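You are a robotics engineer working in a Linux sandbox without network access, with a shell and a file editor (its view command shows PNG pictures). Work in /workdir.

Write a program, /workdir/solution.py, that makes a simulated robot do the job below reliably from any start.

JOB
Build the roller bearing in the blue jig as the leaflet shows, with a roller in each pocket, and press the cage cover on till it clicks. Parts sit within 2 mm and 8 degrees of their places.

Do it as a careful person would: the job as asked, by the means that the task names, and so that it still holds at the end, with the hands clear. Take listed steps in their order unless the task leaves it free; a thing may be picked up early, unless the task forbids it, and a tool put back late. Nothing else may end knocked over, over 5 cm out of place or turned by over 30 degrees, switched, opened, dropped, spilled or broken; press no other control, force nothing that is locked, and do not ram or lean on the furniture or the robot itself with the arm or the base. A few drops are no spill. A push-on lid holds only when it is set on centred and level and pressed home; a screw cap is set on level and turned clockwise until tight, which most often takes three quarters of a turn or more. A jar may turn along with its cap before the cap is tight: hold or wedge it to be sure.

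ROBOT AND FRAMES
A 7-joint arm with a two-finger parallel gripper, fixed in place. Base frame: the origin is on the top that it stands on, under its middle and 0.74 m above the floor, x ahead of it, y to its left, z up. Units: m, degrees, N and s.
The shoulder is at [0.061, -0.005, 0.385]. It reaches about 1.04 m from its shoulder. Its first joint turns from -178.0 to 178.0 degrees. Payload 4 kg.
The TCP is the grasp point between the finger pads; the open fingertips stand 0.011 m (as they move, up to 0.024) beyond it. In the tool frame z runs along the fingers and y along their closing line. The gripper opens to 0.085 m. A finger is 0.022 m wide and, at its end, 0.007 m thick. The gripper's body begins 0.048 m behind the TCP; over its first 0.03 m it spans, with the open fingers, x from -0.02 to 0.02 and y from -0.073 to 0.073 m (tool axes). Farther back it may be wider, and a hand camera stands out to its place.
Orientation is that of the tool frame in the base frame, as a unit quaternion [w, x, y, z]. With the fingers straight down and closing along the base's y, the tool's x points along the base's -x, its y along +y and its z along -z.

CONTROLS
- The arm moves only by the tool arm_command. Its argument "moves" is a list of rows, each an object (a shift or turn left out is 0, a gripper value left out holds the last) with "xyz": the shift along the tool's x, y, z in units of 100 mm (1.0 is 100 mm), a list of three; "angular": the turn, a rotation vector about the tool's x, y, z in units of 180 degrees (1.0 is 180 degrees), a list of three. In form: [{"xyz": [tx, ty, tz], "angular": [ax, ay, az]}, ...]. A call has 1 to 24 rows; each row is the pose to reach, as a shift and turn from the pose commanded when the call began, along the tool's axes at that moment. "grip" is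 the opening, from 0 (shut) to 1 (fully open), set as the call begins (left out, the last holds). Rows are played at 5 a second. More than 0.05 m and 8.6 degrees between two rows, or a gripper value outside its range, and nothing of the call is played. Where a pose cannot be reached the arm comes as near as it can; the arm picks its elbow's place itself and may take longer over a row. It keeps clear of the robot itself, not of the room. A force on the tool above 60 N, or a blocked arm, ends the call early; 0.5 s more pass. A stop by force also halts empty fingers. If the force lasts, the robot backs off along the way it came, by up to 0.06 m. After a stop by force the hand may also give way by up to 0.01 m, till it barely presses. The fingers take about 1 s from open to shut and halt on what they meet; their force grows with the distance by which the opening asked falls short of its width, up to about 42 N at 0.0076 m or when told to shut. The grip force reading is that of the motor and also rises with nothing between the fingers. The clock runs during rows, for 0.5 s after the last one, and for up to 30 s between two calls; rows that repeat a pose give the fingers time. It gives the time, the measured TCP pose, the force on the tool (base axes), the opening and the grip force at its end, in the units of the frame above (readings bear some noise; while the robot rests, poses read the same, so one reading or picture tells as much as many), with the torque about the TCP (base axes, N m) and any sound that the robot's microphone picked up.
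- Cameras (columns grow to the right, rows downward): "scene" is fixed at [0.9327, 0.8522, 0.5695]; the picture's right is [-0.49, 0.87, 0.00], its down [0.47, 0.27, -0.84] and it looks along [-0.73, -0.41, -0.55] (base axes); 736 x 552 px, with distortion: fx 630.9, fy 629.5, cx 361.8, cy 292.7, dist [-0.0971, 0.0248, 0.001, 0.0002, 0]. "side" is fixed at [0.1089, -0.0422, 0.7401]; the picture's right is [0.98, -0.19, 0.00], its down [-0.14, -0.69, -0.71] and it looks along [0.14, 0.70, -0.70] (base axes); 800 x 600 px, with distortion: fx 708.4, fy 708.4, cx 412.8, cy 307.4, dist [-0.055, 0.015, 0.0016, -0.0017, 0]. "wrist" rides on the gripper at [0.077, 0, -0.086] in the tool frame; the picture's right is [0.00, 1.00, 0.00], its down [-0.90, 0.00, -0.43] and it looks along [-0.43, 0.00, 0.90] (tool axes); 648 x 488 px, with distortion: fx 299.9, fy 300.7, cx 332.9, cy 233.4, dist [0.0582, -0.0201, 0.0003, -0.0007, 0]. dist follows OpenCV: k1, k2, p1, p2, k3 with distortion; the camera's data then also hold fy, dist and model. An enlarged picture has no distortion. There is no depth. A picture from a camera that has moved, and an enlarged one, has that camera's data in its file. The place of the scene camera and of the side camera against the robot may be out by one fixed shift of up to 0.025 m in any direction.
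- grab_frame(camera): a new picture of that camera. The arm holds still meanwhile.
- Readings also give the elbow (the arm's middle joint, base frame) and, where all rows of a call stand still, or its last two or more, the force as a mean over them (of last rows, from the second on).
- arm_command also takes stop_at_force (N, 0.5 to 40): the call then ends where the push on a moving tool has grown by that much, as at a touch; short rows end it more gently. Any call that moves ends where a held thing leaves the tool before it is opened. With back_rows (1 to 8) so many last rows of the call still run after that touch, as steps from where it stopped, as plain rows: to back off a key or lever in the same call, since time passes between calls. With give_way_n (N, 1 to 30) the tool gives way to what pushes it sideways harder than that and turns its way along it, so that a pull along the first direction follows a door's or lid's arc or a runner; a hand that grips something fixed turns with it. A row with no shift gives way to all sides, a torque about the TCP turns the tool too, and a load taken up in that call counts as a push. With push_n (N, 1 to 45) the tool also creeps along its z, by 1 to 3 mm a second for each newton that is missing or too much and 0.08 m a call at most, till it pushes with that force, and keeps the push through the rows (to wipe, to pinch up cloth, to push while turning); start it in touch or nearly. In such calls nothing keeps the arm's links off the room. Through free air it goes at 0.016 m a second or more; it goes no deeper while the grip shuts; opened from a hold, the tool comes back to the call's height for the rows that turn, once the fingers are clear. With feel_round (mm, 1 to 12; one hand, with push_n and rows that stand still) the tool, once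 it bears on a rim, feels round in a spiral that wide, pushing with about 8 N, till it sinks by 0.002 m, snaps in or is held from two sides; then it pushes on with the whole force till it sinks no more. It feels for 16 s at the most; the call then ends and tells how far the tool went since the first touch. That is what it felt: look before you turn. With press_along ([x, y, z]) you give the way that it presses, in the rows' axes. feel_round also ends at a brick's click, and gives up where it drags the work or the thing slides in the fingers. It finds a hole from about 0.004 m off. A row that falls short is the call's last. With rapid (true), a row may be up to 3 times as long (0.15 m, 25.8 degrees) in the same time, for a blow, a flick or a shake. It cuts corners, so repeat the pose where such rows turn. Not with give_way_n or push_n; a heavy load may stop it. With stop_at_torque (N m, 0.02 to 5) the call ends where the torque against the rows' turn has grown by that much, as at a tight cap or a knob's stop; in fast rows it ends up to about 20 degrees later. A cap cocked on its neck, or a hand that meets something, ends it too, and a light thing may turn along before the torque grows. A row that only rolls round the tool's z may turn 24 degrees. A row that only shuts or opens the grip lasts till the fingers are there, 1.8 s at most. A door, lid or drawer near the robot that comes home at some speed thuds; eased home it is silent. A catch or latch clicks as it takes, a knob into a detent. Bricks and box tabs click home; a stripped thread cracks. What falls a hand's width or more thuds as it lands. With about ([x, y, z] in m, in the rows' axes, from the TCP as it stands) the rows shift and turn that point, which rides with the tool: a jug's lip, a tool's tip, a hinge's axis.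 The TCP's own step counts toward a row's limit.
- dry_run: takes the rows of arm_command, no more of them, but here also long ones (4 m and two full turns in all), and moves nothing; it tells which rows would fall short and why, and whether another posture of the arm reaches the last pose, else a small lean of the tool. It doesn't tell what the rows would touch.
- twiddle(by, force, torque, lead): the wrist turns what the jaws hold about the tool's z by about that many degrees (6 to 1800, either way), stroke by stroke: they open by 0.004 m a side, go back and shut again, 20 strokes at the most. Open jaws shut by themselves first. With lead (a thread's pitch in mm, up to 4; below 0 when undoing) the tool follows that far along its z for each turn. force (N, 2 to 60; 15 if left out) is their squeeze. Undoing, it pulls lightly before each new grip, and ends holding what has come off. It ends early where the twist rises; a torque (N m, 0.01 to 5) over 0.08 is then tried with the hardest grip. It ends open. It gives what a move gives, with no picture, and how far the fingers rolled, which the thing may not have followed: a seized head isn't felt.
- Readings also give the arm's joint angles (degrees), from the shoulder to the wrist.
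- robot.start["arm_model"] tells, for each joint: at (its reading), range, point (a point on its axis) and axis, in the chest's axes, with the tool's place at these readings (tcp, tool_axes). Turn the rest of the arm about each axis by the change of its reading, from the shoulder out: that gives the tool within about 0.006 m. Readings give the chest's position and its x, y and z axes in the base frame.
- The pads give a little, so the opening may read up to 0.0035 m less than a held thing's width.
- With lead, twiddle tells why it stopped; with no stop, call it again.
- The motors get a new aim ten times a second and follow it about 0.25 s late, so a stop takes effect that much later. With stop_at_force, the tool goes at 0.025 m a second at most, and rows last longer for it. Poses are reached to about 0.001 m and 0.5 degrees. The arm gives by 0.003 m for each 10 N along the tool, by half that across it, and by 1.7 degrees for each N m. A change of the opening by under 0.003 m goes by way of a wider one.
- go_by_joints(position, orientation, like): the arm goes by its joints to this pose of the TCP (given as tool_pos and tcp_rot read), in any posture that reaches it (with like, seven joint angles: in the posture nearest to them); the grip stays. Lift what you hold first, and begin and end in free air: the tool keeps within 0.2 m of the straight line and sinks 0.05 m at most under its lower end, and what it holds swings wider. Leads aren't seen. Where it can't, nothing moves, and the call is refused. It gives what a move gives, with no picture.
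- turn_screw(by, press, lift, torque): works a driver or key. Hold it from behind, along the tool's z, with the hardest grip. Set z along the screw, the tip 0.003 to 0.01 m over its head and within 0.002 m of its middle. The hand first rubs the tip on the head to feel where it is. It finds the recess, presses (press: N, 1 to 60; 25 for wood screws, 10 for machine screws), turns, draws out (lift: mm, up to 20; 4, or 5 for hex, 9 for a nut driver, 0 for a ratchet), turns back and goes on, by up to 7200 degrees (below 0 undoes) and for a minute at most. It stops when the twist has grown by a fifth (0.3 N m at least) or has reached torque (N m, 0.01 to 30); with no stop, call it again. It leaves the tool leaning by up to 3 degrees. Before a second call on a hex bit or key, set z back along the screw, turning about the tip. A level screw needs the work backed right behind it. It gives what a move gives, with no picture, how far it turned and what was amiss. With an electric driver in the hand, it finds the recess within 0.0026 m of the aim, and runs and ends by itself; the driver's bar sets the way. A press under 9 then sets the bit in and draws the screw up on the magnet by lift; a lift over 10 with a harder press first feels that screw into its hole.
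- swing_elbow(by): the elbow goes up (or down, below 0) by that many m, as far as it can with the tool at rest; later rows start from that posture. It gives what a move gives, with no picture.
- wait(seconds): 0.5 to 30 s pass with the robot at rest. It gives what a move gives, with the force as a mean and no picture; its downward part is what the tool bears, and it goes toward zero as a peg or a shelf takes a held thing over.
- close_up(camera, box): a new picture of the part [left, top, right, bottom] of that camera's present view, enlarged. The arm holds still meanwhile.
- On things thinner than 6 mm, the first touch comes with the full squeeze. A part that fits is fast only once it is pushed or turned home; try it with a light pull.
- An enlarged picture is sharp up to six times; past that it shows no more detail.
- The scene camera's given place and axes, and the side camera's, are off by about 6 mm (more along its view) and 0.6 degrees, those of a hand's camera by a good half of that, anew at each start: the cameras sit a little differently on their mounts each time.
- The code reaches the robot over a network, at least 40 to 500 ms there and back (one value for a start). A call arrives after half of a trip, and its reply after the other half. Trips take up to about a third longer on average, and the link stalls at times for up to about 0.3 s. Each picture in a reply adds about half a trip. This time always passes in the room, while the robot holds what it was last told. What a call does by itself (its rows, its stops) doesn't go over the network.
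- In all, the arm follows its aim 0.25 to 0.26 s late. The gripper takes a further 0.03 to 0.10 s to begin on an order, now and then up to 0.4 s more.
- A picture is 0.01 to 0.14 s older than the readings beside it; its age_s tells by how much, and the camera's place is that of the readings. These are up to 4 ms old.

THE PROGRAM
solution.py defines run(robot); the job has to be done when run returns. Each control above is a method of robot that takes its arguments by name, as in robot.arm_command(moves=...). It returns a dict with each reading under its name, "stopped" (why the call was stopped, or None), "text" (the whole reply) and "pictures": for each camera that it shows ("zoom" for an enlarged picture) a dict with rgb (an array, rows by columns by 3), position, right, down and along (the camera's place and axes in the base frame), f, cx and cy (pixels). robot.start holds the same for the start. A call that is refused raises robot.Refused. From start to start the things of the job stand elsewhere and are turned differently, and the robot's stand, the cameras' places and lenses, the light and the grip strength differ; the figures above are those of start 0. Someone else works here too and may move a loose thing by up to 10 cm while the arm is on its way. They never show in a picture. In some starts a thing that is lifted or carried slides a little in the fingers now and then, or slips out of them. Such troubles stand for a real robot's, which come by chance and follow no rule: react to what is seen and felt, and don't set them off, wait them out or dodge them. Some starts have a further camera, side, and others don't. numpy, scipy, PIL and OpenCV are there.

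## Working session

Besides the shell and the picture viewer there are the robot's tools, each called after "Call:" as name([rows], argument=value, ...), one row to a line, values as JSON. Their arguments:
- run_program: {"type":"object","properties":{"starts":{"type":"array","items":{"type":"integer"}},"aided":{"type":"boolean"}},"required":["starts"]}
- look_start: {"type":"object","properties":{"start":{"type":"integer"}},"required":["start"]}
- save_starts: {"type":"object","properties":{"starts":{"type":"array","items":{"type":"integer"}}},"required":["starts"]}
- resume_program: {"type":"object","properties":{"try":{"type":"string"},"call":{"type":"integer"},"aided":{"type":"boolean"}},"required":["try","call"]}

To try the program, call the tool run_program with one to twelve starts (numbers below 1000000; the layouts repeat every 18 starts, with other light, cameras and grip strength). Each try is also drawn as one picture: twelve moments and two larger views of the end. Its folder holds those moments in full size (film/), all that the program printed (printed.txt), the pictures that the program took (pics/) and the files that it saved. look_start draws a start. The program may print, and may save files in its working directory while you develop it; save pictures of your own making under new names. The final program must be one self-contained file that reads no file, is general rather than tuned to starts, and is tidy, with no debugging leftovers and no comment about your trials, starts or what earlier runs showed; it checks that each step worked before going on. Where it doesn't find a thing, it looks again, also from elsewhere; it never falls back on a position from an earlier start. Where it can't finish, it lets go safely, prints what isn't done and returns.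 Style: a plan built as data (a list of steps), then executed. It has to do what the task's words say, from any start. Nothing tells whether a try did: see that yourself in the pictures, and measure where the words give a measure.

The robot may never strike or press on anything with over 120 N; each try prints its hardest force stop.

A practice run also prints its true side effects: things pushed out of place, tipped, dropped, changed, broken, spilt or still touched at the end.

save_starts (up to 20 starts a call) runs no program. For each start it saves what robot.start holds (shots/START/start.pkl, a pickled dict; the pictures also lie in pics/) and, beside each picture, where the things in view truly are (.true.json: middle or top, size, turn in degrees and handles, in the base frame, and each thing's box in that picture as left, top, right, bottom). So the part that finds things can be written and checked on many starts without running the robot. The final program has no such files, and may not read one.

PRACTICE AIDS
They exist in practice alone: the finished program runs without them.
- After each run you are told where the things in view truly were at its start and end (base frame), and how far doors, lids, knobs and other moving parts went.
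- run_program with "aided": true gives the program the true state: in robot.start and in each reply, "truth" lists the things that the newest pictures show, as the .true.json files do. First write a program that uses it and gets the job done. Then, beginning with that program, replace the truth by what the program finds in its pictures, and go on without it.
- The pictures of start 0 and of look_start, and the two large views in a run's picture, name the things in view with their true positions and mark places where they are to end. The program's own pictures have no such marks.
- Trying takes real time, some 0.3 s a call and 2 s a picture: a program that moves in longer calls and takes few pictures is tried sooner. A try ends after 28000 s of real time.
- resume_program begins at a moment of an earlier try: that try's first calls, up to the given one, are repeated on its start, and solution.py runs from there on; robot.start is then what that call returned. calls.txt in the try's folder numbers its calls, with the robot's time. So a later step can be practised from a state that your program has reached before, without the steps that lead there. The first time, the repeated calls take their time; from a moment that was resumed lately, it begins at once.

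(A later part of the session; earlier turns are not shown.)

```bash
cd /workdir; cat dev/d_bench.py; cat dev/z_dev.py; cat dev/exp6.txt; cat dev/drops.sh dev/calls.py
```

```text
# ---------------------------------------------------------------- what is where on the bench

WORK_RADIUS = 0.58     # how far from the jig parts are looked for
WORK_BACK = 0.38       # the same on the robot's side, where the next workplace begins
STAND_RADIUS = 0.22    # how far the robot's own stand reaches
# How each kind is looked for: the map, the height at which it is read, and the score of a clear sighting.
SEARCHES = ((OUTER_RING, face_map, 28 * MM, 0.35),
            (CAGE, ring_map, 10 * MM, 0.36), (CAGE, patch_map, 25 * MM, 0.6),
            (ROLLER, face_map, 20 * MM, 0.48), (ROLLER, patch_map, 12 * MM, 0.55),
            (INNER_RING, face_map, 33 * MM, 0.32), (INNER_RING, patch_map, 28 * MM, 0.6),
            (COVER, face_map, 6 * MM, 0.26))


def tall_points(views):
    """Points on whatever stands higher than the parts, such as the leaflet."""
    sift, matcher = cv2.SIFT_create(contrastThreshold=0.015), cv2.BFMatcher()
    features = []
    for view in views:
        grey = cv2.cvtColor(view.rgb.astype(np.uint8), cv2.COLOR_RGB2GRAY)
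        keys, codes = sift.detectAndCompute(grey, (view.valid > 0.99).astype(np.uint8))
        if len(keys) > 2:
            features.append((view.position, view.rays(np.array([key.pt for key in keys])), codes))
    points = [np.empty((0, 3))]
    for (eye, rays, codes), (other_eye, other_rays, other_codes) in combinations(features, 2):
        base = other_eye - eye
        if norm(base) > 0.15:
            continue
        pairs = np.array([(best.queryIdx, best.trainIdx) for best, second in matcher.knnMatch(codes, other_codes, 2)
                          if best.distance < 0.85 * second.distance], int).reshape(-1, 2)
        a, b = rays[pairs[:, 0]], other_rays[pairs[:, 1]]
        across = np.cross(a, b)
        depth = np.sum(np.cross(base, b) * across, 1) / np.maximum(norm(across) ** 2, 1e-9)
        good = (np.abs(unit(across) @ base) < 1.5 * MM) & (norm(across) > 0.08) & (depth > 0.1) & (depth < 0.9)
        points.append((eye + depth[:, None] * a)[good])
    points = np.vstack(points)
    points = points[(points[:, 2] > 68 * MM) & (points[:, 2] < 0.3)]
    points = np.unique(np.round(points / (6 * MM)), axis=0) * 6 * MM
    return points[cKDTree(points).query_ball_point(points, 35 * MM, return_length=True) > 3]


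def leaning_sheets(points):
    """The ground under the leaning sheet on which most of the points lie, as a list of one flat thing or none."""
    if len(points) < 30:
        return []
    a, b, c = np.random.default_rng(0).choice(points, (3, 300))
    normals = unit(np.cross(b - a, c - a))
    near = (np.abs(points @ normals.T - np.sum(a * normals, 1)) < 6 * MM) & (np.abs(normals[:, 2]) > 0.2)
    sheet = points[near[:, near.sum(0).argmax()]]
    if len(sheet) < 30:
        return []
    middle = sheet.mean(0)
    normal = np.linalg.svd(sheet - middle, full_matrices=False)[2][2]
    normal *= np.sign(normal[2])
    axes = turn(bearing_of(normal) * Z)
    low, high = np.percentile((sheet - middle) @ axes, (1, 99), axis=0) + [[-60 * MM], [60 * MM]]
    high[0] = middle[2] * normal[2] / max(norm(normal[:2]), 0.7)
    kind = Kind("leaflet", apart(high, low) / 2, 4 * MM, sides=tuple((high - low)[:2]))
    return [standing(kind, at_height(middle + axes @ (low + high) / 2, 0.0), bearing_of(normal))]


def find_slab(views, kind, centre, half, step=2 * MM):
    """The best match for a pale rectangular thing that lies on the bench."""
    grid = level_grid(at_height(centre, kind.height), half + kind.radius, step).astype(np.float32)
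    field, count = 0, 0.5
    for view in views:
        colours, seen = view.sample(grid)
        field, count = field + edge_field(colours, kind) * seen, count + seen
    field = field / count
    near = apart(grid, centre) <= half
    offsets, normals, _ = face_edges(kind)
    found = []
    for yaw in np.arange(0, 180, 2.5) * DEG:
        score = correlate(field, offsets @ turn(-yaw * Z), (normals @ turn(-yaw * Z)).T, step) * near
        foot = at_height(grid.reshape(-1, 3)[score.argmax()], 0.0).astype(float)
        found.append(replace(standing(kind, foot, yaw), match=score.max()))
    best = max(found, key=lambda slab: slab.match)
    return replace(refine(views, best, (2, 2, 0, 0, 0, 2), windows=(4, 3, 2)), match=best.match)


def surface(thing):
    """Points all over a thing."""
    kind = thing.kind
    heights = np.arange(kind.height, 0, -4 * MM)[:, None, None] * Z
    if kind.sides:
        x, y = (np.linspace(-side / 2, side / 2, int(side / (3 * MM)) + 2) for side in kind.sides)
        top = x[:, None, None] * X + y[None, :, None] * Y
        rim = np.vstack([top[0], top[-1], top[:, 0], top[:, -1]])
        top = top[::2, ::2]
    else:
        rim = kind.radius * spokes(int(kind.radius / (0.5 * MM)) + 6)
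        bore = min(kind.face, default=0.0)
        top = np.arange(bore - CHAMFER, kind.radius, 5 * MM)[:, None, None] * unit(rim[::2])
    return thing.place(np.vstack([(rim + heights).reshape(-1, 3), top.reshape(-1, 3) + kind.height * Z]))


class Bench:
    """The jig, the wooden stands, the parts sighted round them and the parts fitted so far."""

    def __init__(self, jig):
        self.jig = jig
        self.centre = jig.foot
        self.yaw = bearing_of(jig.axes[:, 0])
        self.along = jig.axes[:, 0] * np.copysign(1, jig.axes[:, 0] @ self.centre)   # away from the robot
        self.fittings = [standing(NEST, self.centre)]
        self.fittings += [standing(BOLT, at_height(jig.place(mark), 0.0)) for mark in JIG_MARKS[1:]]
        self.stands, self.sheets, self.sighted, self.fitted = [], [], [], []
        self.cage = standing(CAGE, at_height(self.centre, CAGE.seat), self.yaw)
        self.surveys = []            # the tall points seen in each survey
        self.tall = np.empty((0, 3))
        self.ground = [self.centre]  # places where the bench is known to be

    @property
    def middle(self):
        return np.mean([thing.centre for thing in [self.jig, *self.stands[:1]]], 0)

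    @property
    def top(self):
        """The height of the highest thing in the jig."""
        return max(thing.centre[2] + thing.half_height for thing in self.fittings + self.fitted)

    @property
    def backdrop(self):
        """The tall points that are not on the robot's own stand."""
        return self.tall[norm(self.tall[:, :2]) > STAND_RADIUS]

    def seat(self, kind, pocket=0):
        """The part as it sits in the finished bearing."""
        return standing(kind, self.jig.place(pocket_offset(kind, pocket) + kind.seat * Z), self.yaw)

    def is_filled(self, seat):
        return any(part.kind is seat.kind and apart(part.centre, seat.centre) < MM for part in self.fitted)

    def survey(self, views):
        """Renews all sightings; a sighting's match is above 1 where it is clear."""
        tall = tall_points(views)
        self.surveys.append(tall[self.jig.beside(tall) > 70 * MM])
        self.tall = np.vstack(self.surveys[-2:])
        self.sheets = leaning_sheets(self.backdrop[apart(self.backdrop, self.centre) < 0.5])
        for view, point in product(views, self.backdrop):
            if view.pixel_size(point) > 0.2 * MM:
                view.hide(point + 20 * MM * spokes(8) @ view.axes.T)
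        board = find_slab(views, BOARD, self.centre, WORK_RADIUS)
        self.stands = [board] if board.match > 0.35 else []
        covers = peaks(views, face_map, COVER, at_height(self.centre, RIB.height + COVER.height), WORK_RADIUS)
        blocks = [find_slab(views, BLOCK, point, 15 * MM) for _, point in covers[:5]]
        block = max(blocks, key=lambda slab: slab.match, default=None)
        debug("board", board.centre / MM, bearing_of(board.axes[:, 0]) / DEG, board.match, [(round(b.match, 2), b.centre[:2] / MM, round(bearing_of(b.axes[:, 0]) / DEG)) for b in blocks[:2]], len(self.tall))
        if block and block.match > 0.22:
            ribs = [standing(RIB, block.place(side * 15 * MM * X), bearing_of(block.axes[:, 0])) for side in (-1, 1)]
            self.stands += [block, *ribs]
        sightings = []
        for (kind, scorer, height, clear), support in product(SEARCHES, [None, self.jig, *self.stands]):
            middle, half, level = ((support.centre, support.kind.radius + kind.radius, support.kind.height)
                                   if support else (self.centre, WORK_RADIUS, 0.0))
            for score, point in peaks(views, scorer, kind, at_height(middle, level + height), half)[:25]:
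                if score > 0.55 * clear and (support is None or support.beside(point) < 0.5 * kind.radius):
                    sightings.append(replace(standing(kind, at_height(point, level)), match=score / clear))
        self.sighted = []
        for part in sorted(sightings, key=lambda part: -part.match - (part.kind is CAGE and part.match > 1)):
            if self.is_new(part) and self.is_open(part.centre):
                self.sighted.append(part)
        self.ground += [part.centre for part in self.sighted if part.match > 1.2] + [s.centre for s in self.stands]
        self.sighted = [part for part in self.sighted if apart(np.array(self.ground), part.centre).min() < 0.25]

    def is_new(self, part):
        """Whether a sighting is not explained by something already known."""
        others = [other for other in self.sighted if other.match > 1 or other.kind is part.kind]
        return (all(thing.beside(part.centre) > 4 * MM for thing in self.fittings + self.sheets)
                and all(other.beside(part.centre) > 0.7 * part.kind.radius for other in others))

    def is_open(self, point):
        """Whether the point belongs to this workplace, with nothing tall at it or between it and the jig."""
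        way = np.linspace(self.centre, point, 20)[4:, None]
        return (np.sum(apart(self.backdrop, way).min(0) < 35 * MM) < 4 and norm(point[:2]) > 0.7 * STAND_RADIUS
                and (self.centre - point) @ self.along < WORK_BACK)

    def confined(self, point):
        """The point, drawn in from the bench's long sides, where a wall may stand."""
        across = self.jig.axes[:, 1]
        aside = (point - self.centre) @ across
        return point - (aside - np.clip(aside, -0.27, 0.27)) * across

    def levels(self, point, reach):
        """The heights on which a thing within reach of the point could stand."""
        return sorted({0.0} | {s.kind.height for s in [self.jig, *self.stands] if s.beside(point) < reach})

    def settled(self, part):
        """The part, brought exactly onto the level on which it seems to rest."""
        gaps = np.array(self.levels(part.centre, part.kind.radius)) + part.half_height - part.centre[2]
        return replace(part, centre=part.centre + min(gaps, key=abs) * Z) if min(abs(gaps)) < 1.5 * MM else part

    def obstacles(self, point, radius):
        """Points on the low things round the point, thinned out with the distance."""
        things = [self.jig, *self.fittings, *self.stands, *self.sheets, *self.fitted]
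        things += [part for part in self.sighted if part.match > 1]
        points = np.vstack([surface(thing) for thing in things])
        distance = apart(points, point)
        return points[(distance < radius + 25 * MM) | ((distance < 0.22) & (np.arange(len(points)) % 4 == 0))]

    def room(self, obstacles, position, axes, width):
        """How far the hand at this pose stays off the obstacles; zero near the bench, its far side or anything tall."""
        def distance(points, boxes):
            local = (points - position) @ axes
            outside = np.maximum(boxes[:, :1] - local, local - boxes[:, 1:])
            return norm(np.maximum(outside, 0)).min(initial=1.0)

        boxes = np.vstack([hand_boxes(width)[:2], hand_boxes(min(width + GAP, FULL_OPENING))])
        wrist = position + boxes[-1, 0, 2] * axes[:, 2]
        if (lowest_point(boxes, position, axes) < 0 or lowest_point(boxes[6:], position, axes) < 8 * MM
                or abs((wrist - self.centre) @ self.jig.axes[:, 1]) > 0.38 or distance(self.tall, boxes) < 25 * MM):
            return 0.0
        # The hand comes down under a force guard, so it needs less room below than at its sides.
        return distance(obstacles - 2.5 * MM * Z, boxes) if distance(obstacles, boxes) > 0.4 * MM else 0.0

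    def clearings(self):
        """Spots on the bench between the jig and the things seen on it, each with the room round it."""
        ends = np.array(self.ground) * [1, 1, 0]
        spots = np.vstack([np.linspace(a, b, 7) for a, b in product(ends, ends)])
        spots = np.unique(np.round(spots / (15 * MM)), axis=0) * 15 * MM
        things = [self.jig, *self.stands, *self.sheets, *(part for part in self.sighted if part.match > 0.8)]
        return spots, np.min([thing.beside(spots) for thing in things], 0)


# ---------------------------------------------------------------- grips

STEEP_TILTS = np.array([46, 50, 54, -37, -40, -44]) * DEG


@dataclass
class Grip:
    """A way to take a part, with the fingers closing level."""
    cost: float
    width: float
    yaw: float
    tilt: float
    low: float     # height of the fingers' lowest corner over the part's middle
    ahead: float   # how far that corner lies beyond the part's middle, the way the fingers point

    def pose(self, part):
        axes = tool_axes(self.yaw, self.tilt)
        way = 1 if self.tilt >= 0 else -1
        corner = part.centre + self.low * Z + way * self.ahead * heading(self.yaw)
        return corner - axes @ [-way * FINGER_HALF_WIDTH, 0, fingertip(self.width)], axes


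def pad_middle(tilt, height):
    """How far beyond its lowest corner the middle of a tilted pad lies, at this height over that corner."""
    slope = max(np.tan(abs(tilt)), 1e-6)
    return (min(height / slope, 2 * FINGER_HALF_WIDTH / np.cos(tilt) - height * slope) - height * slope) / 2


def righting_grips(part):
    """Grips of a lying part, tilted so far and so near one end that it can be swung upright and set down."""
    kind, along = part.kind, bearing_of(part.axis)
    low = -min(kind.radius - 0.8 * MM, 13 * MM)
    for yaw, tilt in product((along, along + np.pi), STEEP_TILTS):
        if not kind.back or tool_axes(yaw, tilt)[:, 2] @ part.axis < 0:
            ahead = kind.height / 2 - 2 * MM - 2 * FINGER_HALF_WIDTH * np.cos(tilt)
            yield Grip(abs(wrap(tilt - 50 * DEG, 90 * DEG)), 2 * kind.radius, yaw, tilt, low, min(ahead, 0))


def grips(part):
    """All ways to take the part; those that need no second grip cost least."""
    kind, width = part.kind, 2 * part.kind.radius
    tilts = np.arange(-45, 56, 5) * DEG
    offsets = np.array([0, -2.5, 2.5, -5, 5, -7, 7] if kind is ROLLER else [0]) * MM
    if part.lying:
        yield from righting_grips(part)
        deep, shallow = -min(kind.radius - 0.8 * MM, 13 * MM), abs(part.axis[2]) * kind.height / 2 - 2.5 * MM
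        quarters = range(4) if abs(part.axis[2]) < 0.15 else (0, 2)
        for quarter, tilt, offset in product(quarters, tilts, offsets):
            for extra, low in ((6, deep), (12, shallow)):
                # A ring that is taken by its ends is held at its upper wall.
                low = max(low, kind.radius - 20 * MM) if quarter % 2 else low
                yield Grip(extra + abs(tilt) + abs(offset) / (5 * MM), kind.height if quarter % 2 else width,
                           bearing_of(part.axis) + quarter * 90 * DEG, tilt, low, offset - pad_middle(tilt, abs(low)))
        return
    yaws = np.arange(0, 2 * np.pi, POCKET_ANGLE if kind is CAGE and not part.inverted else 7.5 * DEG)
    for yaw, tilt, offset in product(yaws + bearing_of(part.axes[:, 0]), [*tilts, *STEEP_TILTS], offsets):
        askew = abs(part.axis @ heading(yaw + 90 * DEG))
        bite = min(kind.bite + 16 * MM * abs(np.sin(tilt)), max(kind.height - MM, 11 * MM)) + askew * kind.radius
        cost = 2 * (tilt != 0) + 8 * tilt ** 2 + abs(offset) / (5 * MM) + 25 * askew
        if part.inverted:
            # It is turned over in two swings, by way of lying on its side.
            cost = abs(wrap(tilt - 50 * DEG, 90 * DEG)) + 25 * askew if tilt in STEEP_TILTS else cost + 6
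        for extra, depth in ((0, bite), (3, min(0.6 * bite, kind.height - 0.9 * MM))):
            behind = min(pad_middle(tilt, 0.7 * depth), 0.2 * depth / max(np.tan(abs(tilt)), 1e-6))
            yield Grip(cost + extra, width, yaw, tilt, kind.height / 2 - depth, offset - behind)

# ---- development only
import pickle, traceback
np.set_printoptions(suppress=True, linewidth=200, precision=2)
_LOG = []
_VIEWS = []
_N = [0, 0]
_NM = {'outer ring': 'outer ring', 'cage': 'brass cage', 'roller': 'steel roller', 'inner ring': 'inner ring', 'cage cover': 'bronze cage cover'}
def _fmt(x):
    if isinstance(x, (float, np.floating)): return f"{x:.2f}"
    if isinstance(x, Part):
        s = f"<{x.kind.name} {x.centre / MM} " + (f"lying {bearing_of(x.axis) / DEG:.1f}" if x.lying else f"tilt {norm(x.axis[:2]) / DEG:.1f}") + (f" yaw {bearing_of(x.axes[:, 0]) / DEG % 45:.1f}" if x.kind is CAGE else "") + f" m {x.match:.2f}"
        T = [t for t in (_VIEWS[-1].get('truth') or []) if t['name'] == _NM.get(x.kind.name)]
        if T:
            t = min(T, key=lambda t: norm(np.array(t['centre']) - x.centre))
            s += f" err {((x.centre - t['centre']) / MM).round(1)}" + (f" tyaw {t['yaw'] % 45:.1f}" if x.kind is CAGE else "") + (f" ttilt {t['tilt']}" if t['tilt'] else "")
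        return s + ">"
    return str(x)
def debug(*a):
    _LOG.append(f"[{_N[0]}|v{len(_VIEWS)}] " + " ".join(_fmt(x) for x in a).replace('np.float64', '').replace('array', ''))
def tag(**k):
    _VIEWS[-1].update(k)
class Rec:
    def __init__(s, robot):
        s.r = robot; s.start = robot.start; s.Refused = robot.Refused; s.log = [('start', {}, s.strip(robot.start))]
    def strip(s, r):
        d = dict(r); d['pictures'] = {c: {k: v for k, v in p.items() if k != 'rgb'} for c, p in (r.get('pictures') or {}).items()}; return d
    def __getattr__(s, n):
        f = getattr(s.r, n)
        def g(**k):
            r = f(**k); s.log.append((n, k, s.strip(r))); _N[0] += 1
            for c, p in s.log[-1][2]['pictures'].items():
                _VIEWS.append(dict(picture=p, call=_N[0], truth=r.get('truth'), camera=k.get('camera')))
            if n == 'dry_run' and 'every row is in reach' not in r['text']: debug('DRY', r['text'][:300])
            if n in ('arm_command', 'wait', 'go_by_joints'):
                extra = r['text'].split('chest axes')[1].split('\n')[1:]
                extra += [l for l in r['text'].split('chest axes')[0].split('\n') if l.split(':')[0] not in ('time_s','tool_pos','tcp_rot','force','mean force','wrist_torque','grip_width','grip_force','joint angles','elbow',"joints allow a turn about the tool's z of",'chest position','')]
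                extra = [e[:40] if 'as much as was asked' in e else e for e in extra]
                if extra: debug('  reply:', extra, r['tool_pos'], r['force'])
            return r
        return g
_placed = HandCamera.placed
def _placed2(self, picture):
    v = _placed(self, picture)
    if picture is not self.lens:
        _VIEWS[-1].update(tp=self.arm.position, tR=self.arm.axes, opening=self.arm.opening, offset=self.offset, mount=self.mount, balance=self.balance.copy())
    return v
HandCamera.placed = _placed2
_run = run
def run(robot):
    robot = Rec(robot)
    try:
        _run(robot)
    except Exception:
        debug(traceback.format_exc()); print(traceback.format_exc()[-600:])
    finally:
        pickle.dump(robot.log, open('log.pkl', 'wb')); pickle.dump(_VIEWS, open('views.pkl', 'wb'))
        open('debug.txt', 'w').write('\n'.join(_LOG) + '\n')

# ---- experiment: deliberate drops
_insert = Fitter.insert
_drops = {}
_rng = []
def _insert2(self, seat, mouth):
    arm, kind = self.arm, seat.kind
    if not _rng: _rng.append(np.random.default_rng(int(abs(self.robot.start['tool_pos'][0]) * 1e4) + SEED))
    rng = _rng[0]; n = _drops.get(self.offered, 0); _drops[self.offered] = n + 1
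    if n >= (1 if kind is ROLLER else 2) or (kind is ROLLER and rng.random() < 0.25):
        return _insert(self, seat, mouth)
    c = self.bench.centre; way = at_height(arm.aim - c, 0)
    r = min(norm(way), rng.uniform(0.024 if kind is ROLLER else 0, 0.12)) if rng.random() < 0.7 else rng.uniform(0.03, max(norm(way), 0.04))
    p = at_height(c + r * unit(way), rng.uniform(0.095, 0.115))
    axes = turn(rng.uniform(0, 12) * DEG * heading(rng.uniform(0, 7))) @ tool_axes(arm.azimuth(p) + rng.uniform(-1.5, 1.5))
    if kind is not ROLLER and r > 0.08 and rng.random() < 0.5: axes = tool_axes(arm.azimuth(p), rng.uniform(15, 40) * DEG); p = p + 0.02 * Z
    arm.travel(*arm.leaned(p, axes), 0.125, exact=False)
    debug("DROP", kind.name, r / MM, p / MM)
    arm.grip(self.width + 12 * MM); arm.read(self.robot.wait(seconds=1)); arm.grip(self.width - 8 * MM)
    raise Trouble("x")
Fitter.insert = _insert2
def _run(robot):
    global print
    real = print; print = lambda *a: None
    f = Fitter(robot); lost = 0; bad = []
    for i, step in enumerate(PLAN):
        if step.arguments[:1] == (ROLLER,) and step.arguments[1] >= 8 - lost: continue
        if not carry_out(step, f):
            bad.append(step.name)
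            if step.arguments[:1] != (ROLLER,): break
            lost = 8
    carry_out(PLAN[-1], f); print = real
    print("failed:", bad)
SEED = 1
cd /workdir; for f in runs/$1_*/debug.txt; do echo "== $f"; grep -E "DROP|TROUBLE" $f | grep -v "TROUBLE x" | sed -E 's/^\[([0-9]+)\|(v[0-9]+)\] DROP ([a-z]+)[a-z ]* ([0-9]+)\..*/\3\4/; s/^\[([0-9]+)\|(v[0-9]+)\] TROUBLE (.{0,44}).*/(\2 \3)/' | tr '\n' ' '; echo; done
import pickle,sys,numpy as np
np.set_printoptions(suppress=True,precision=1)
L=pickle.load(open(f'/workdir/runs/{sys.argv[1]}/log.pkl','rb'))
for i in range(int(sys.argv[2]),int(sys.argv[3])+1):
    n,k,r=L[i]
    if n in('close_up','dry_run','grab_frame'): continue
    print(i,n[:4],*[f"{a[:5]}={b if not isinstance(b,float) else round(b,2)}" if a!='moves' else f"{len(b)}r {np.array(b[-1]['xyz'])*100}" for a,b in k.items() if a!='seconds'],r.get('time_s'),np.array(r['tool_pos'])*1000,r['force'],r['grip_width'],r['grip_force'],(r.get('stopped') or '')[:50], r['joint angles'] if len(sys.argv)>4 else '', r['elbow'] if len(sys.argv)>4 else '')
```

```bash
cd /workdir; ls runs | tail -12; grep -n "TROUBLE\|STEP\|DROP" runs/027_start308/debug.txt | cut -c1-250 | tail -30
```

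```text
026_start1014
026_start1015
026_start1016
026_start1017
027_start1011
027_start1013
027_start302
027_start304
027_start306
027_start308
027_start312
027_start314
1:[0|v0] STEP bring the hand over the work 0
2:[5|v0] STEP find the jig 0
5:[34|v10] STEP find the parts 0
14:[93|v26] STEP set the outer ring in the jig 0
21:[114|v30] DROP outer ring 101.03 [573.13 286.65 126.17]
22:[117|v30] TROUBLE x 
23:[117|v30] STEP set the outer ring in the jig 1
37:[204|v55] DROP outer ring 29.00 [523.12 234.4  114.31]
38:[207|v55] TROUBLE x 
39:[207|v55] STEP set the outer ring in the jig 2
91:[389|v93] STEP set the cage in the outer ring 0
98:[409|v97] DROP cage 103.02 [415.51 157.95 132.24]
100:[412|v97] TROUBLE x 
101:[412|v97] STEP set the cage in the outer ring 1
115:[494|v121] TROUBLE stopped in row 4: the arm was blocked (hand on something outside) 
116:[494|v121] STEP set the cage in the outer ring 2
174:[565|v143] TROUBLE stopped in row 6: the arm was blocked (hand on something outside) 
175:[565|v143] STEP set the cage in the outer ring 3
229:[631|v164] TROUBLE the pose is out of reach 
230:[631|v164] STEP set the cage in the outer ring 4
286:[699|v185] TROUBLE the pose is out of reach 
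287:[699|v185] STEP set the cage in the outer ring 5
355:[775|v208] TROUBLE the pose is out of reach 
356:[775|v208] STEP take the hand clear 0
```

```bash
cd /workdir; sed -n 101,135p runs/027_start308/debug.txt | cut -c1-330; echo ...; sed -n 165,176p runs/027_start308/debug.txt | cut -c1-330;  echo ...; sed -n 222,230p runs/027_start308/debug.txt | cut -c1-330
```

```text
[412|v97] STEP set the cage in the outer ring 1
[467|v113] board [710.81 213.13   8.  ] -0.02 0.79 [(np.float32(0.69), ([883.01, 157.21]), 164), (np.float32(0.12), ([424.57, 187.27]), 105)] 625
[467|v113] sighted [('cage cover', 2.24, [885.0, 157.0, 6.0]), ('inner ring', 2.12, [375.0, 268.0, 0.0]), ('roller', 1.61, [411.0, 361.0, 0.0]), ('roller', 1.58, [663.0, 123.0, 0.0]), ('roller', 1.58, [473.0, 336.0, 0.0]), ('roller', 1.57, [443.0, 321.0, 0.0]), ('roller', 1.55, [611.0, 138.0, 0.0]), ('roller', 1.46, [473.0, 166.
[473|v115] inspect <cage [503.   218.03  31.94] tilt 1.5 yaw 11.3 m 0.15 err [76.  51.  13.9] tyaw 13.0 ttilt 12> [ 3.13  0.95 31.94]
[473|v115] inspect <cage [503.   218.03  31.94] tilt 1.5 yaw 11.3 m 0.15 err [76.  51.  13.9] tyaw 13.0 ttilt 12> [ 3.13  0.95 -0.06] 0.69
[482|v118] level [0, 180] <cage [512.55 225.09  38.1 ] tilt 0.0 yaw 45.0 m 0.21 err [85.5 58.1 20.1] tyaw 13.0 ttilt 12>
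[482|v118] level [90] <cage [512.55 225.09  38.1 ] tilt 0.0 yaw 45.0 m 0.21 err [85.5 58.1 20.1] tyaw 13.0 ttilt 12>
[482|v118] leaning <cage [513.17 221.06  38.97] tilt 6.2 yaw 44.8 m 0.23 err [86.2 54.1 21. ] tyaw 13.0 ttilt 12>
[482|v118] stray <cage [512.55 225.09  38.1 ] tilt 0.0 yaw 45.0 m 0.21 err [85.5 58.1 20.1] tyaw 13.0 ttilt 12> [12.68  8.02 38.1 ]
[489|v120] level [0, 180] <cage [440.82 180.47  11.91] tilt 0.0 yaw 0.0 m 0.22 err [13.8 13.5 -6.1] tyaw 13.0 ttilt 12>
[489|v120] level [90] <cage [440.8  182.79  36.14] lying -133.0 yaw 2.2 m 0.22 err [13.8 15.8 18.1] tyaw 13.0 ttilt 12>
[489|v120] leaning <cage [441.66 186.67  20.4 ] tilt 22.0 yaw 30.0 m 0.30 err [14.7 19.7  2.4] tyaw 13.0 ttilt 12>
[489|v120] examined <cage [440.8  182.79  36.14] lying -133.0 yaw 2.2 m 0.22 err [13.8 15.8 18.1] tyaw 13.0 ttilt 12>
[494|v121]   reply: ['stops so far: 1', 'stopped in row 4: the arm was blocked (hand on something outside); the commanded pose is now the measured one'] [0.8915, 0.5312, 0.1127] [0.4, -0.6, 0.4]
[494|v121] TROUBLE stopped in row 4: the arm was blocked (hand on something outside) 
[494|v121] STEP set the cage in the outer ring 2
[495|v121]   reply: ['stops so far: 1'] [0.4251, 0.2137, 0.3186] [-0.7, -0.2, -0.2]
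[496|v121]   reply: ['stops so far: 1'] [0.4252, 0.2138, 0.3186] [0.4, -0.1, 0.0]
[498|v122]   reply: ['stops so far: 1'] [0.4541, 0.1608, 0.3215] [0.3, 1.0, 0.6]
[499|v122]   reply: ['stops so far: 1'] [0.4541, 0.1613, 0.3213] [-0.1, 0.7, 0.5]
[501|v123]   reply: ['stops so far: 1'] [0.8157, 0.2191, 0.3169] [-0.5, 0.2, -0.8]
[502|v123]   reply: ['stops so far: 1'] [0.8155, 0.2194, 0.3173] [0.0, 0.6, -0.2]
[504|v124]   reply: ['stops so far: 1'] [0.831, 0.1639, 0.3226] [0.6, -0.2, -0.8]
[505|v124]   reply: ['stops so far: 1'] [0.8312, 0.1631, 0.3226] [-0.6, 0.5, -0.9]
[507|v125]   reply: ['stops so far: 1'] [0.5146, -0.0051, 0.3185] [0.5, -0.5, -0.4]
[508|v125]   reply: ['stops so far: 1'] [0.5147, -0.0051, 0.3185] [0.2, 0.3, 0.0]
[510|v126]   reply: ['stops so far: 1'] [0.5101, -0.0643, 0.3209] [0.2, 0.2, 0.3]
[511|v126]   reply: ['stops so far: 1'] [0.5101, -0.0643, 0.3209] [-0.4, 0.1, -0.2]
[513|v127]   reply: ['stops so far: 1'] [0.692, 0.1693, 0.3203] [0.1, -0.7, 0.6]
[514|v127]   reply: ['stops so far: 1'] [0.692, 0.1694, 0.3201] [-0.4, -0.6, -0.2]
[516|v128]   reply: ['stops so far: 1'] [0.7044, 0.1117, 0.3192] [0.4, -0.5, 0.2]
[517|v128]   reply: ['stops so far: 1'] [0.7044, 0.1118, 0.3192] [-0.6, 0.1, 0.5]
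[519|v129]   reply: ['stops so far: 1'] [0.6098, 0.3981, 0.3202] [-0.7, -0.5, -0.4]
[520|v129]   reply: ['stops so far: 1'] [0.6104, 0.3986, 0.3205] [0.7, -0.5, -0.8]
[522|v130]   reply: ['stops so far: 1'] [0.6455, 0.3521, 0.3207] [-0.2, 0.7, 0.0]
...
[559|v141]   reply: ['stops so far: 1'] [0.5221, 0.1735, 0.1314] [-1.0, -0.4, 0.1]
[560|v141]   reply: ['stops so far: 1'] [0.5218, 0.1735, 0.1317] [0.4, 0.1, 0.4]
[561|v142] level [0, 180] <cage [514.01 222.28  37.97] tilt 0.0 yaw 0.0 m 0.20 err [87.  55.3 20. ] tyaw 13.0 ttilt 12>
[561|v142] level [90] <cage [514.01 222.28  37.97] tilt 0.0 yaw 0.0 m 0.20 err [87.  55.3 20. ] tyaw 13.0 ttilt 12>
[561|v142] leaning <cage [511.71 223.08  39.12] tilt 14.5 yaw 30.0 m 0.23 err [84.7 56.1 21.1] tyaw 13.0 ttilt 12>
[561|v142] stray <cage [514.01 222.28  37.97] tilt 0.0 yaw 0.0 m 0.20 err [87.  55.3 20. ] tyaw 13.0 ttilt 12> [14.14  5.2  37.97]
[562|v142]   reply: ['stops so far: 1'] [0.9146, 0.4735, 0.061] [-0.8, 0.7, 0.3]
[563|v142]   reply: ['stops so far: 1'] [0.9146, 0.4735, 0.0611] [-0.4, -0.5, 0.6]
[565|v143]   reply: ['stops so far: 2', 'stopped in row 6: the arm was blocked (hand on something outside); the commanded pose is now the measured one'] [0.8947, 0.5318, 0.1019] [-0.7, -0.3, -0.5]
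[565|v143] TROUBLE stopped in row 6: the arm was blocked (hand on something outside) 
[565|v143] STEP set the cage in the outer ring 3
[566|v143]   reply: ['stops so far: 2'] [0.4255, 0.216, 0.32] [-0.2, 0.2, 0.3]
...
[627|v162]   reply: ['stops so far: 2'] [0.4997, 0.2153, 0.1273] [0.4, -0.9, -0.1]
[629|v163]   reply: ['stops so far: 2'] [0.5229, 0.1738, 0.1304] [0.3, 0.3, 0.4]
[630|v163]   reply: ['stops so far: 2'] [0.5229, 0.1737, 0.1305] [0.1, 0.0, -0.7]
[631|v164] level [0, 180] <cage [512.33 225.19  37.59] tilt 0.0 yaw 45.0 m 0.23 err [85.3 58.2 19.6] tyaw 13.0 ttilt 12>
[631|v164] level [90] <cage [512.33 225.19  37.59] tilt 0.0 yaw 45.0 m 0.23 err [85.3 58.2 19.6] tyaw 13.0 ttilt 12>
[631|v164] leaning <cage [512.47 221.71  39.54] tilt 8.1 yaw 45.0 m 0.23 err [85.5 54.7 21.5] tyaw 13.0 ttilt 12>
[631|v164] stray <cage [512.33 225.19  37.59] tilt 0.0 yaw 45.0 m 0.23 err [85.3 58.2 19.6] tyaw 13.0 ttilt 12> [12.46  8.11 37.59]
[631|v164] TROUBLE the pose is out of reach 
[631|v164] STEP set the cage in the outer ring 4
```

```bash
cd /workdir; python3 dev/calls.py 027_start308 482 498 j; python3 dev/calls.py 027_start308 556 568 j
```

```text
483 arm_ 3r [ -63.3 -107.5   18. ] grip=1.0 776.1 [414.6 242.8 111.6] [0.5, 1.0, 0.3] 0.085 0.0  [39.6, 42.0, 7.9, 109.9, -10.9, 29.0, 2.6] [0.2798, 0.1748, 0.6939]
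484 wait 777.5 [414.9 241.7 111.5] [-0.7, -0.3, -0.5] 0.085 0.0  [39.4, 42.0, 7.8, 109.8, -10.9, 29.3, 2.8] [0.2822, 0.1753, 0.6964]
485 wait 778.9 [414.9 241.7 111.5] [0.7, 0.8, -0.7] 0.085 0.1  [39.4, 42.0, 7.8, 109.8, -10.9, 29.3, 2.8] [0.2822, 0.1753, 0.6964]
487 arm_ 2r [-0.3 61.9 -0.3] grip=1.0 780.9 [443.9 186.6 112.4] [0.4, -0.1, -0.7] 0.085 0.0  [29.8, 41.5, 6.3, 110.7, -9.7, 28.2, 9.9] [0.3061, 0.1314, 0.6961]
488 wait 782.3 [443.7 187.  112.3] [0.1, -0.2, 0.0] 0.085 0.0  [30.1, 41.6, 6.5, 110.7, -9.7, 28.3, 9.7] [0.3077, 0.1358, 0.6988]
490 arm_ 14r [545.5 -44.7  45.7] grip=1.0 816.5 [902.6 465.6  46.8] [-0.3, -0.7, -1.7] 0.085 0.0  [26.0, 95.2, -9.6, 20.2, -7.5, 8.2, 19.4] [0.4394, 0.1803, 0.3469]
491 wait 818.6 [908.6 468.6  67.3] [0.4, 0.0, -0.1] 0.085 0.1  [26.0, 94.0, -9.7, 20.3, -7.4, 8.2, 19.5] [0.4384, 0.1799, 0.354]
492 wait 820.1 [908.7 468.6  67.4] [-0.3, -0.3, -0.7] 0.085 0.0  [26.0, 94.0, -9.7, 20.3, -7.4, 8.2, 19.5] [0.4384, 0.1799, 0.354]
494 arm_ 4r [  0.7 -59.1   2.4] grip=1.0 823.1 [891.5 531.2 112.7] [0.4, -0.6, 0.4] 0.085 0.0 stopped in row 4: the arm was blocked (hand on som [31.4, 92.8, -1.6, 15.0, -10.3, 12.8, 10.6] [0.4209, 0.2145, 0.3643]
495 arm_ 18r [-104.2   -0.4 -590.5] grip=1.0 828.7 [425.1 213.7 318.6] [-0.7, -0.2, -0.2] 0.085 0.1  [36.9, 13.1, 6.9, 110.5, -0.5, 44.4, -3.1] [0.1383, 0.0513, 0.795]
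496 wait 830.2 [425.2 213.8 318.6] [0.4, -0.1, 0.0] 0.085 0.0  [36.9, 13.1, 6.9, 110.5, -0.5, 44.4, -3.1] [0.1383, 0.0513, 0.795]
498 arm_ 2r [ 1.5 60.7 -0.4] grip=1.0 832.3 [454.1 160.8 321.5] [0.3, 1.0, 0.6] 0.085 0.0  [27.7, 13.2, 8.0, 109.6, -4.4, 45.5, 9.5] [0.1488, 0.0392, 0.796]
556 arm_ 2r [ 1.2 50.1  0.8] grip=1.0 939.3 [499.4 216.4 129.3] [0.1, -0.8, -0.4] 0.085 0.0  [34.3, 44.7, 13.0, 97.5, -14.5, 39.4, 13.1] [0.308, 0.1628, 0.6807]
557 wait 940.7 [499.5 216.3 129.7] [-0.2, -0.2, 0.0] 0.085 0.0  [34.3, 44.7, 13.0, 97.6, -14.5, 39.4, 13.1] [0.3091, 0.1653, 0.6824]
559 arm_ 2r [ 0.3 49.8 -0.1] grip=1.0 942.7 [522.1 173.5 131.4] [-1.0, -0.4, 0.1] 0.085 0.0  [28.1, 44.8, 12.3, 96.6, -13.7, 40.2, 18.1] [0.3251, 0.1347, 0.6834]
560 wait 944.1 [521.8 173.5 131.7] [0.4, 0.1, 0.4] 0.085 0.0  [28.3, 44.7, 12.4, 96.7, -13.6, 40.0, 18.0] [0.3264, 0.1378, 0.6806]
562 arm_ 13r [486.5 -88.8  70.4] grip=1.0 978.4 [914.6 473.5  61. ] [-0.8, 0.7, 0.3] 0.085 0.0  [25.8, 97.3, -13.3, 17.5, -13.8, 4.1, 29.5] [0.4371, 0.1771, 0.3312]
563 wait 980.4 [914.6 473.5  61.1] [-0.4, -0.5, 0.6] 0.085 0.1  [25.8, 97.3, -13.4, 17.5, -13.8, 4.0, 29.6] [0.4371, 0.1771, 0.3312]
565 arm_ 6r [ -0.3 -58.1   0.3] grip=1.0 983.6 [894.7 531.8 101.9] [-0.7, -0.3, -0.5] 0.085 0.0 stopped in row 6: the arm was blocked (hand on som [30.7, 94.5, -5.6, 16.8, -18.6, 5.5, 22.6] [0.4229, 0.212, 0.3522]
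566 arm_ 18r [ -54.9   -5.1 -603.7] grip=1.0 989.1 [425.5 216.  320. ] [-0.2, 0.2, 0.3] 0.085 0.1  [46.4, 13.1, 17.9, 110.7, -3.9, 44.5, -0.3] [0.1317, 0.0678, 0.7964]
567 wait 990.5 [425.6 216.1 320. ] [-0.8, -0.5, -0.7] 0.085 0.1  [46.4, 13.1, 17.9, 110.7, -3.9, 44.5, -0.3] [0.1317, 0.0678, 0.7964]
```

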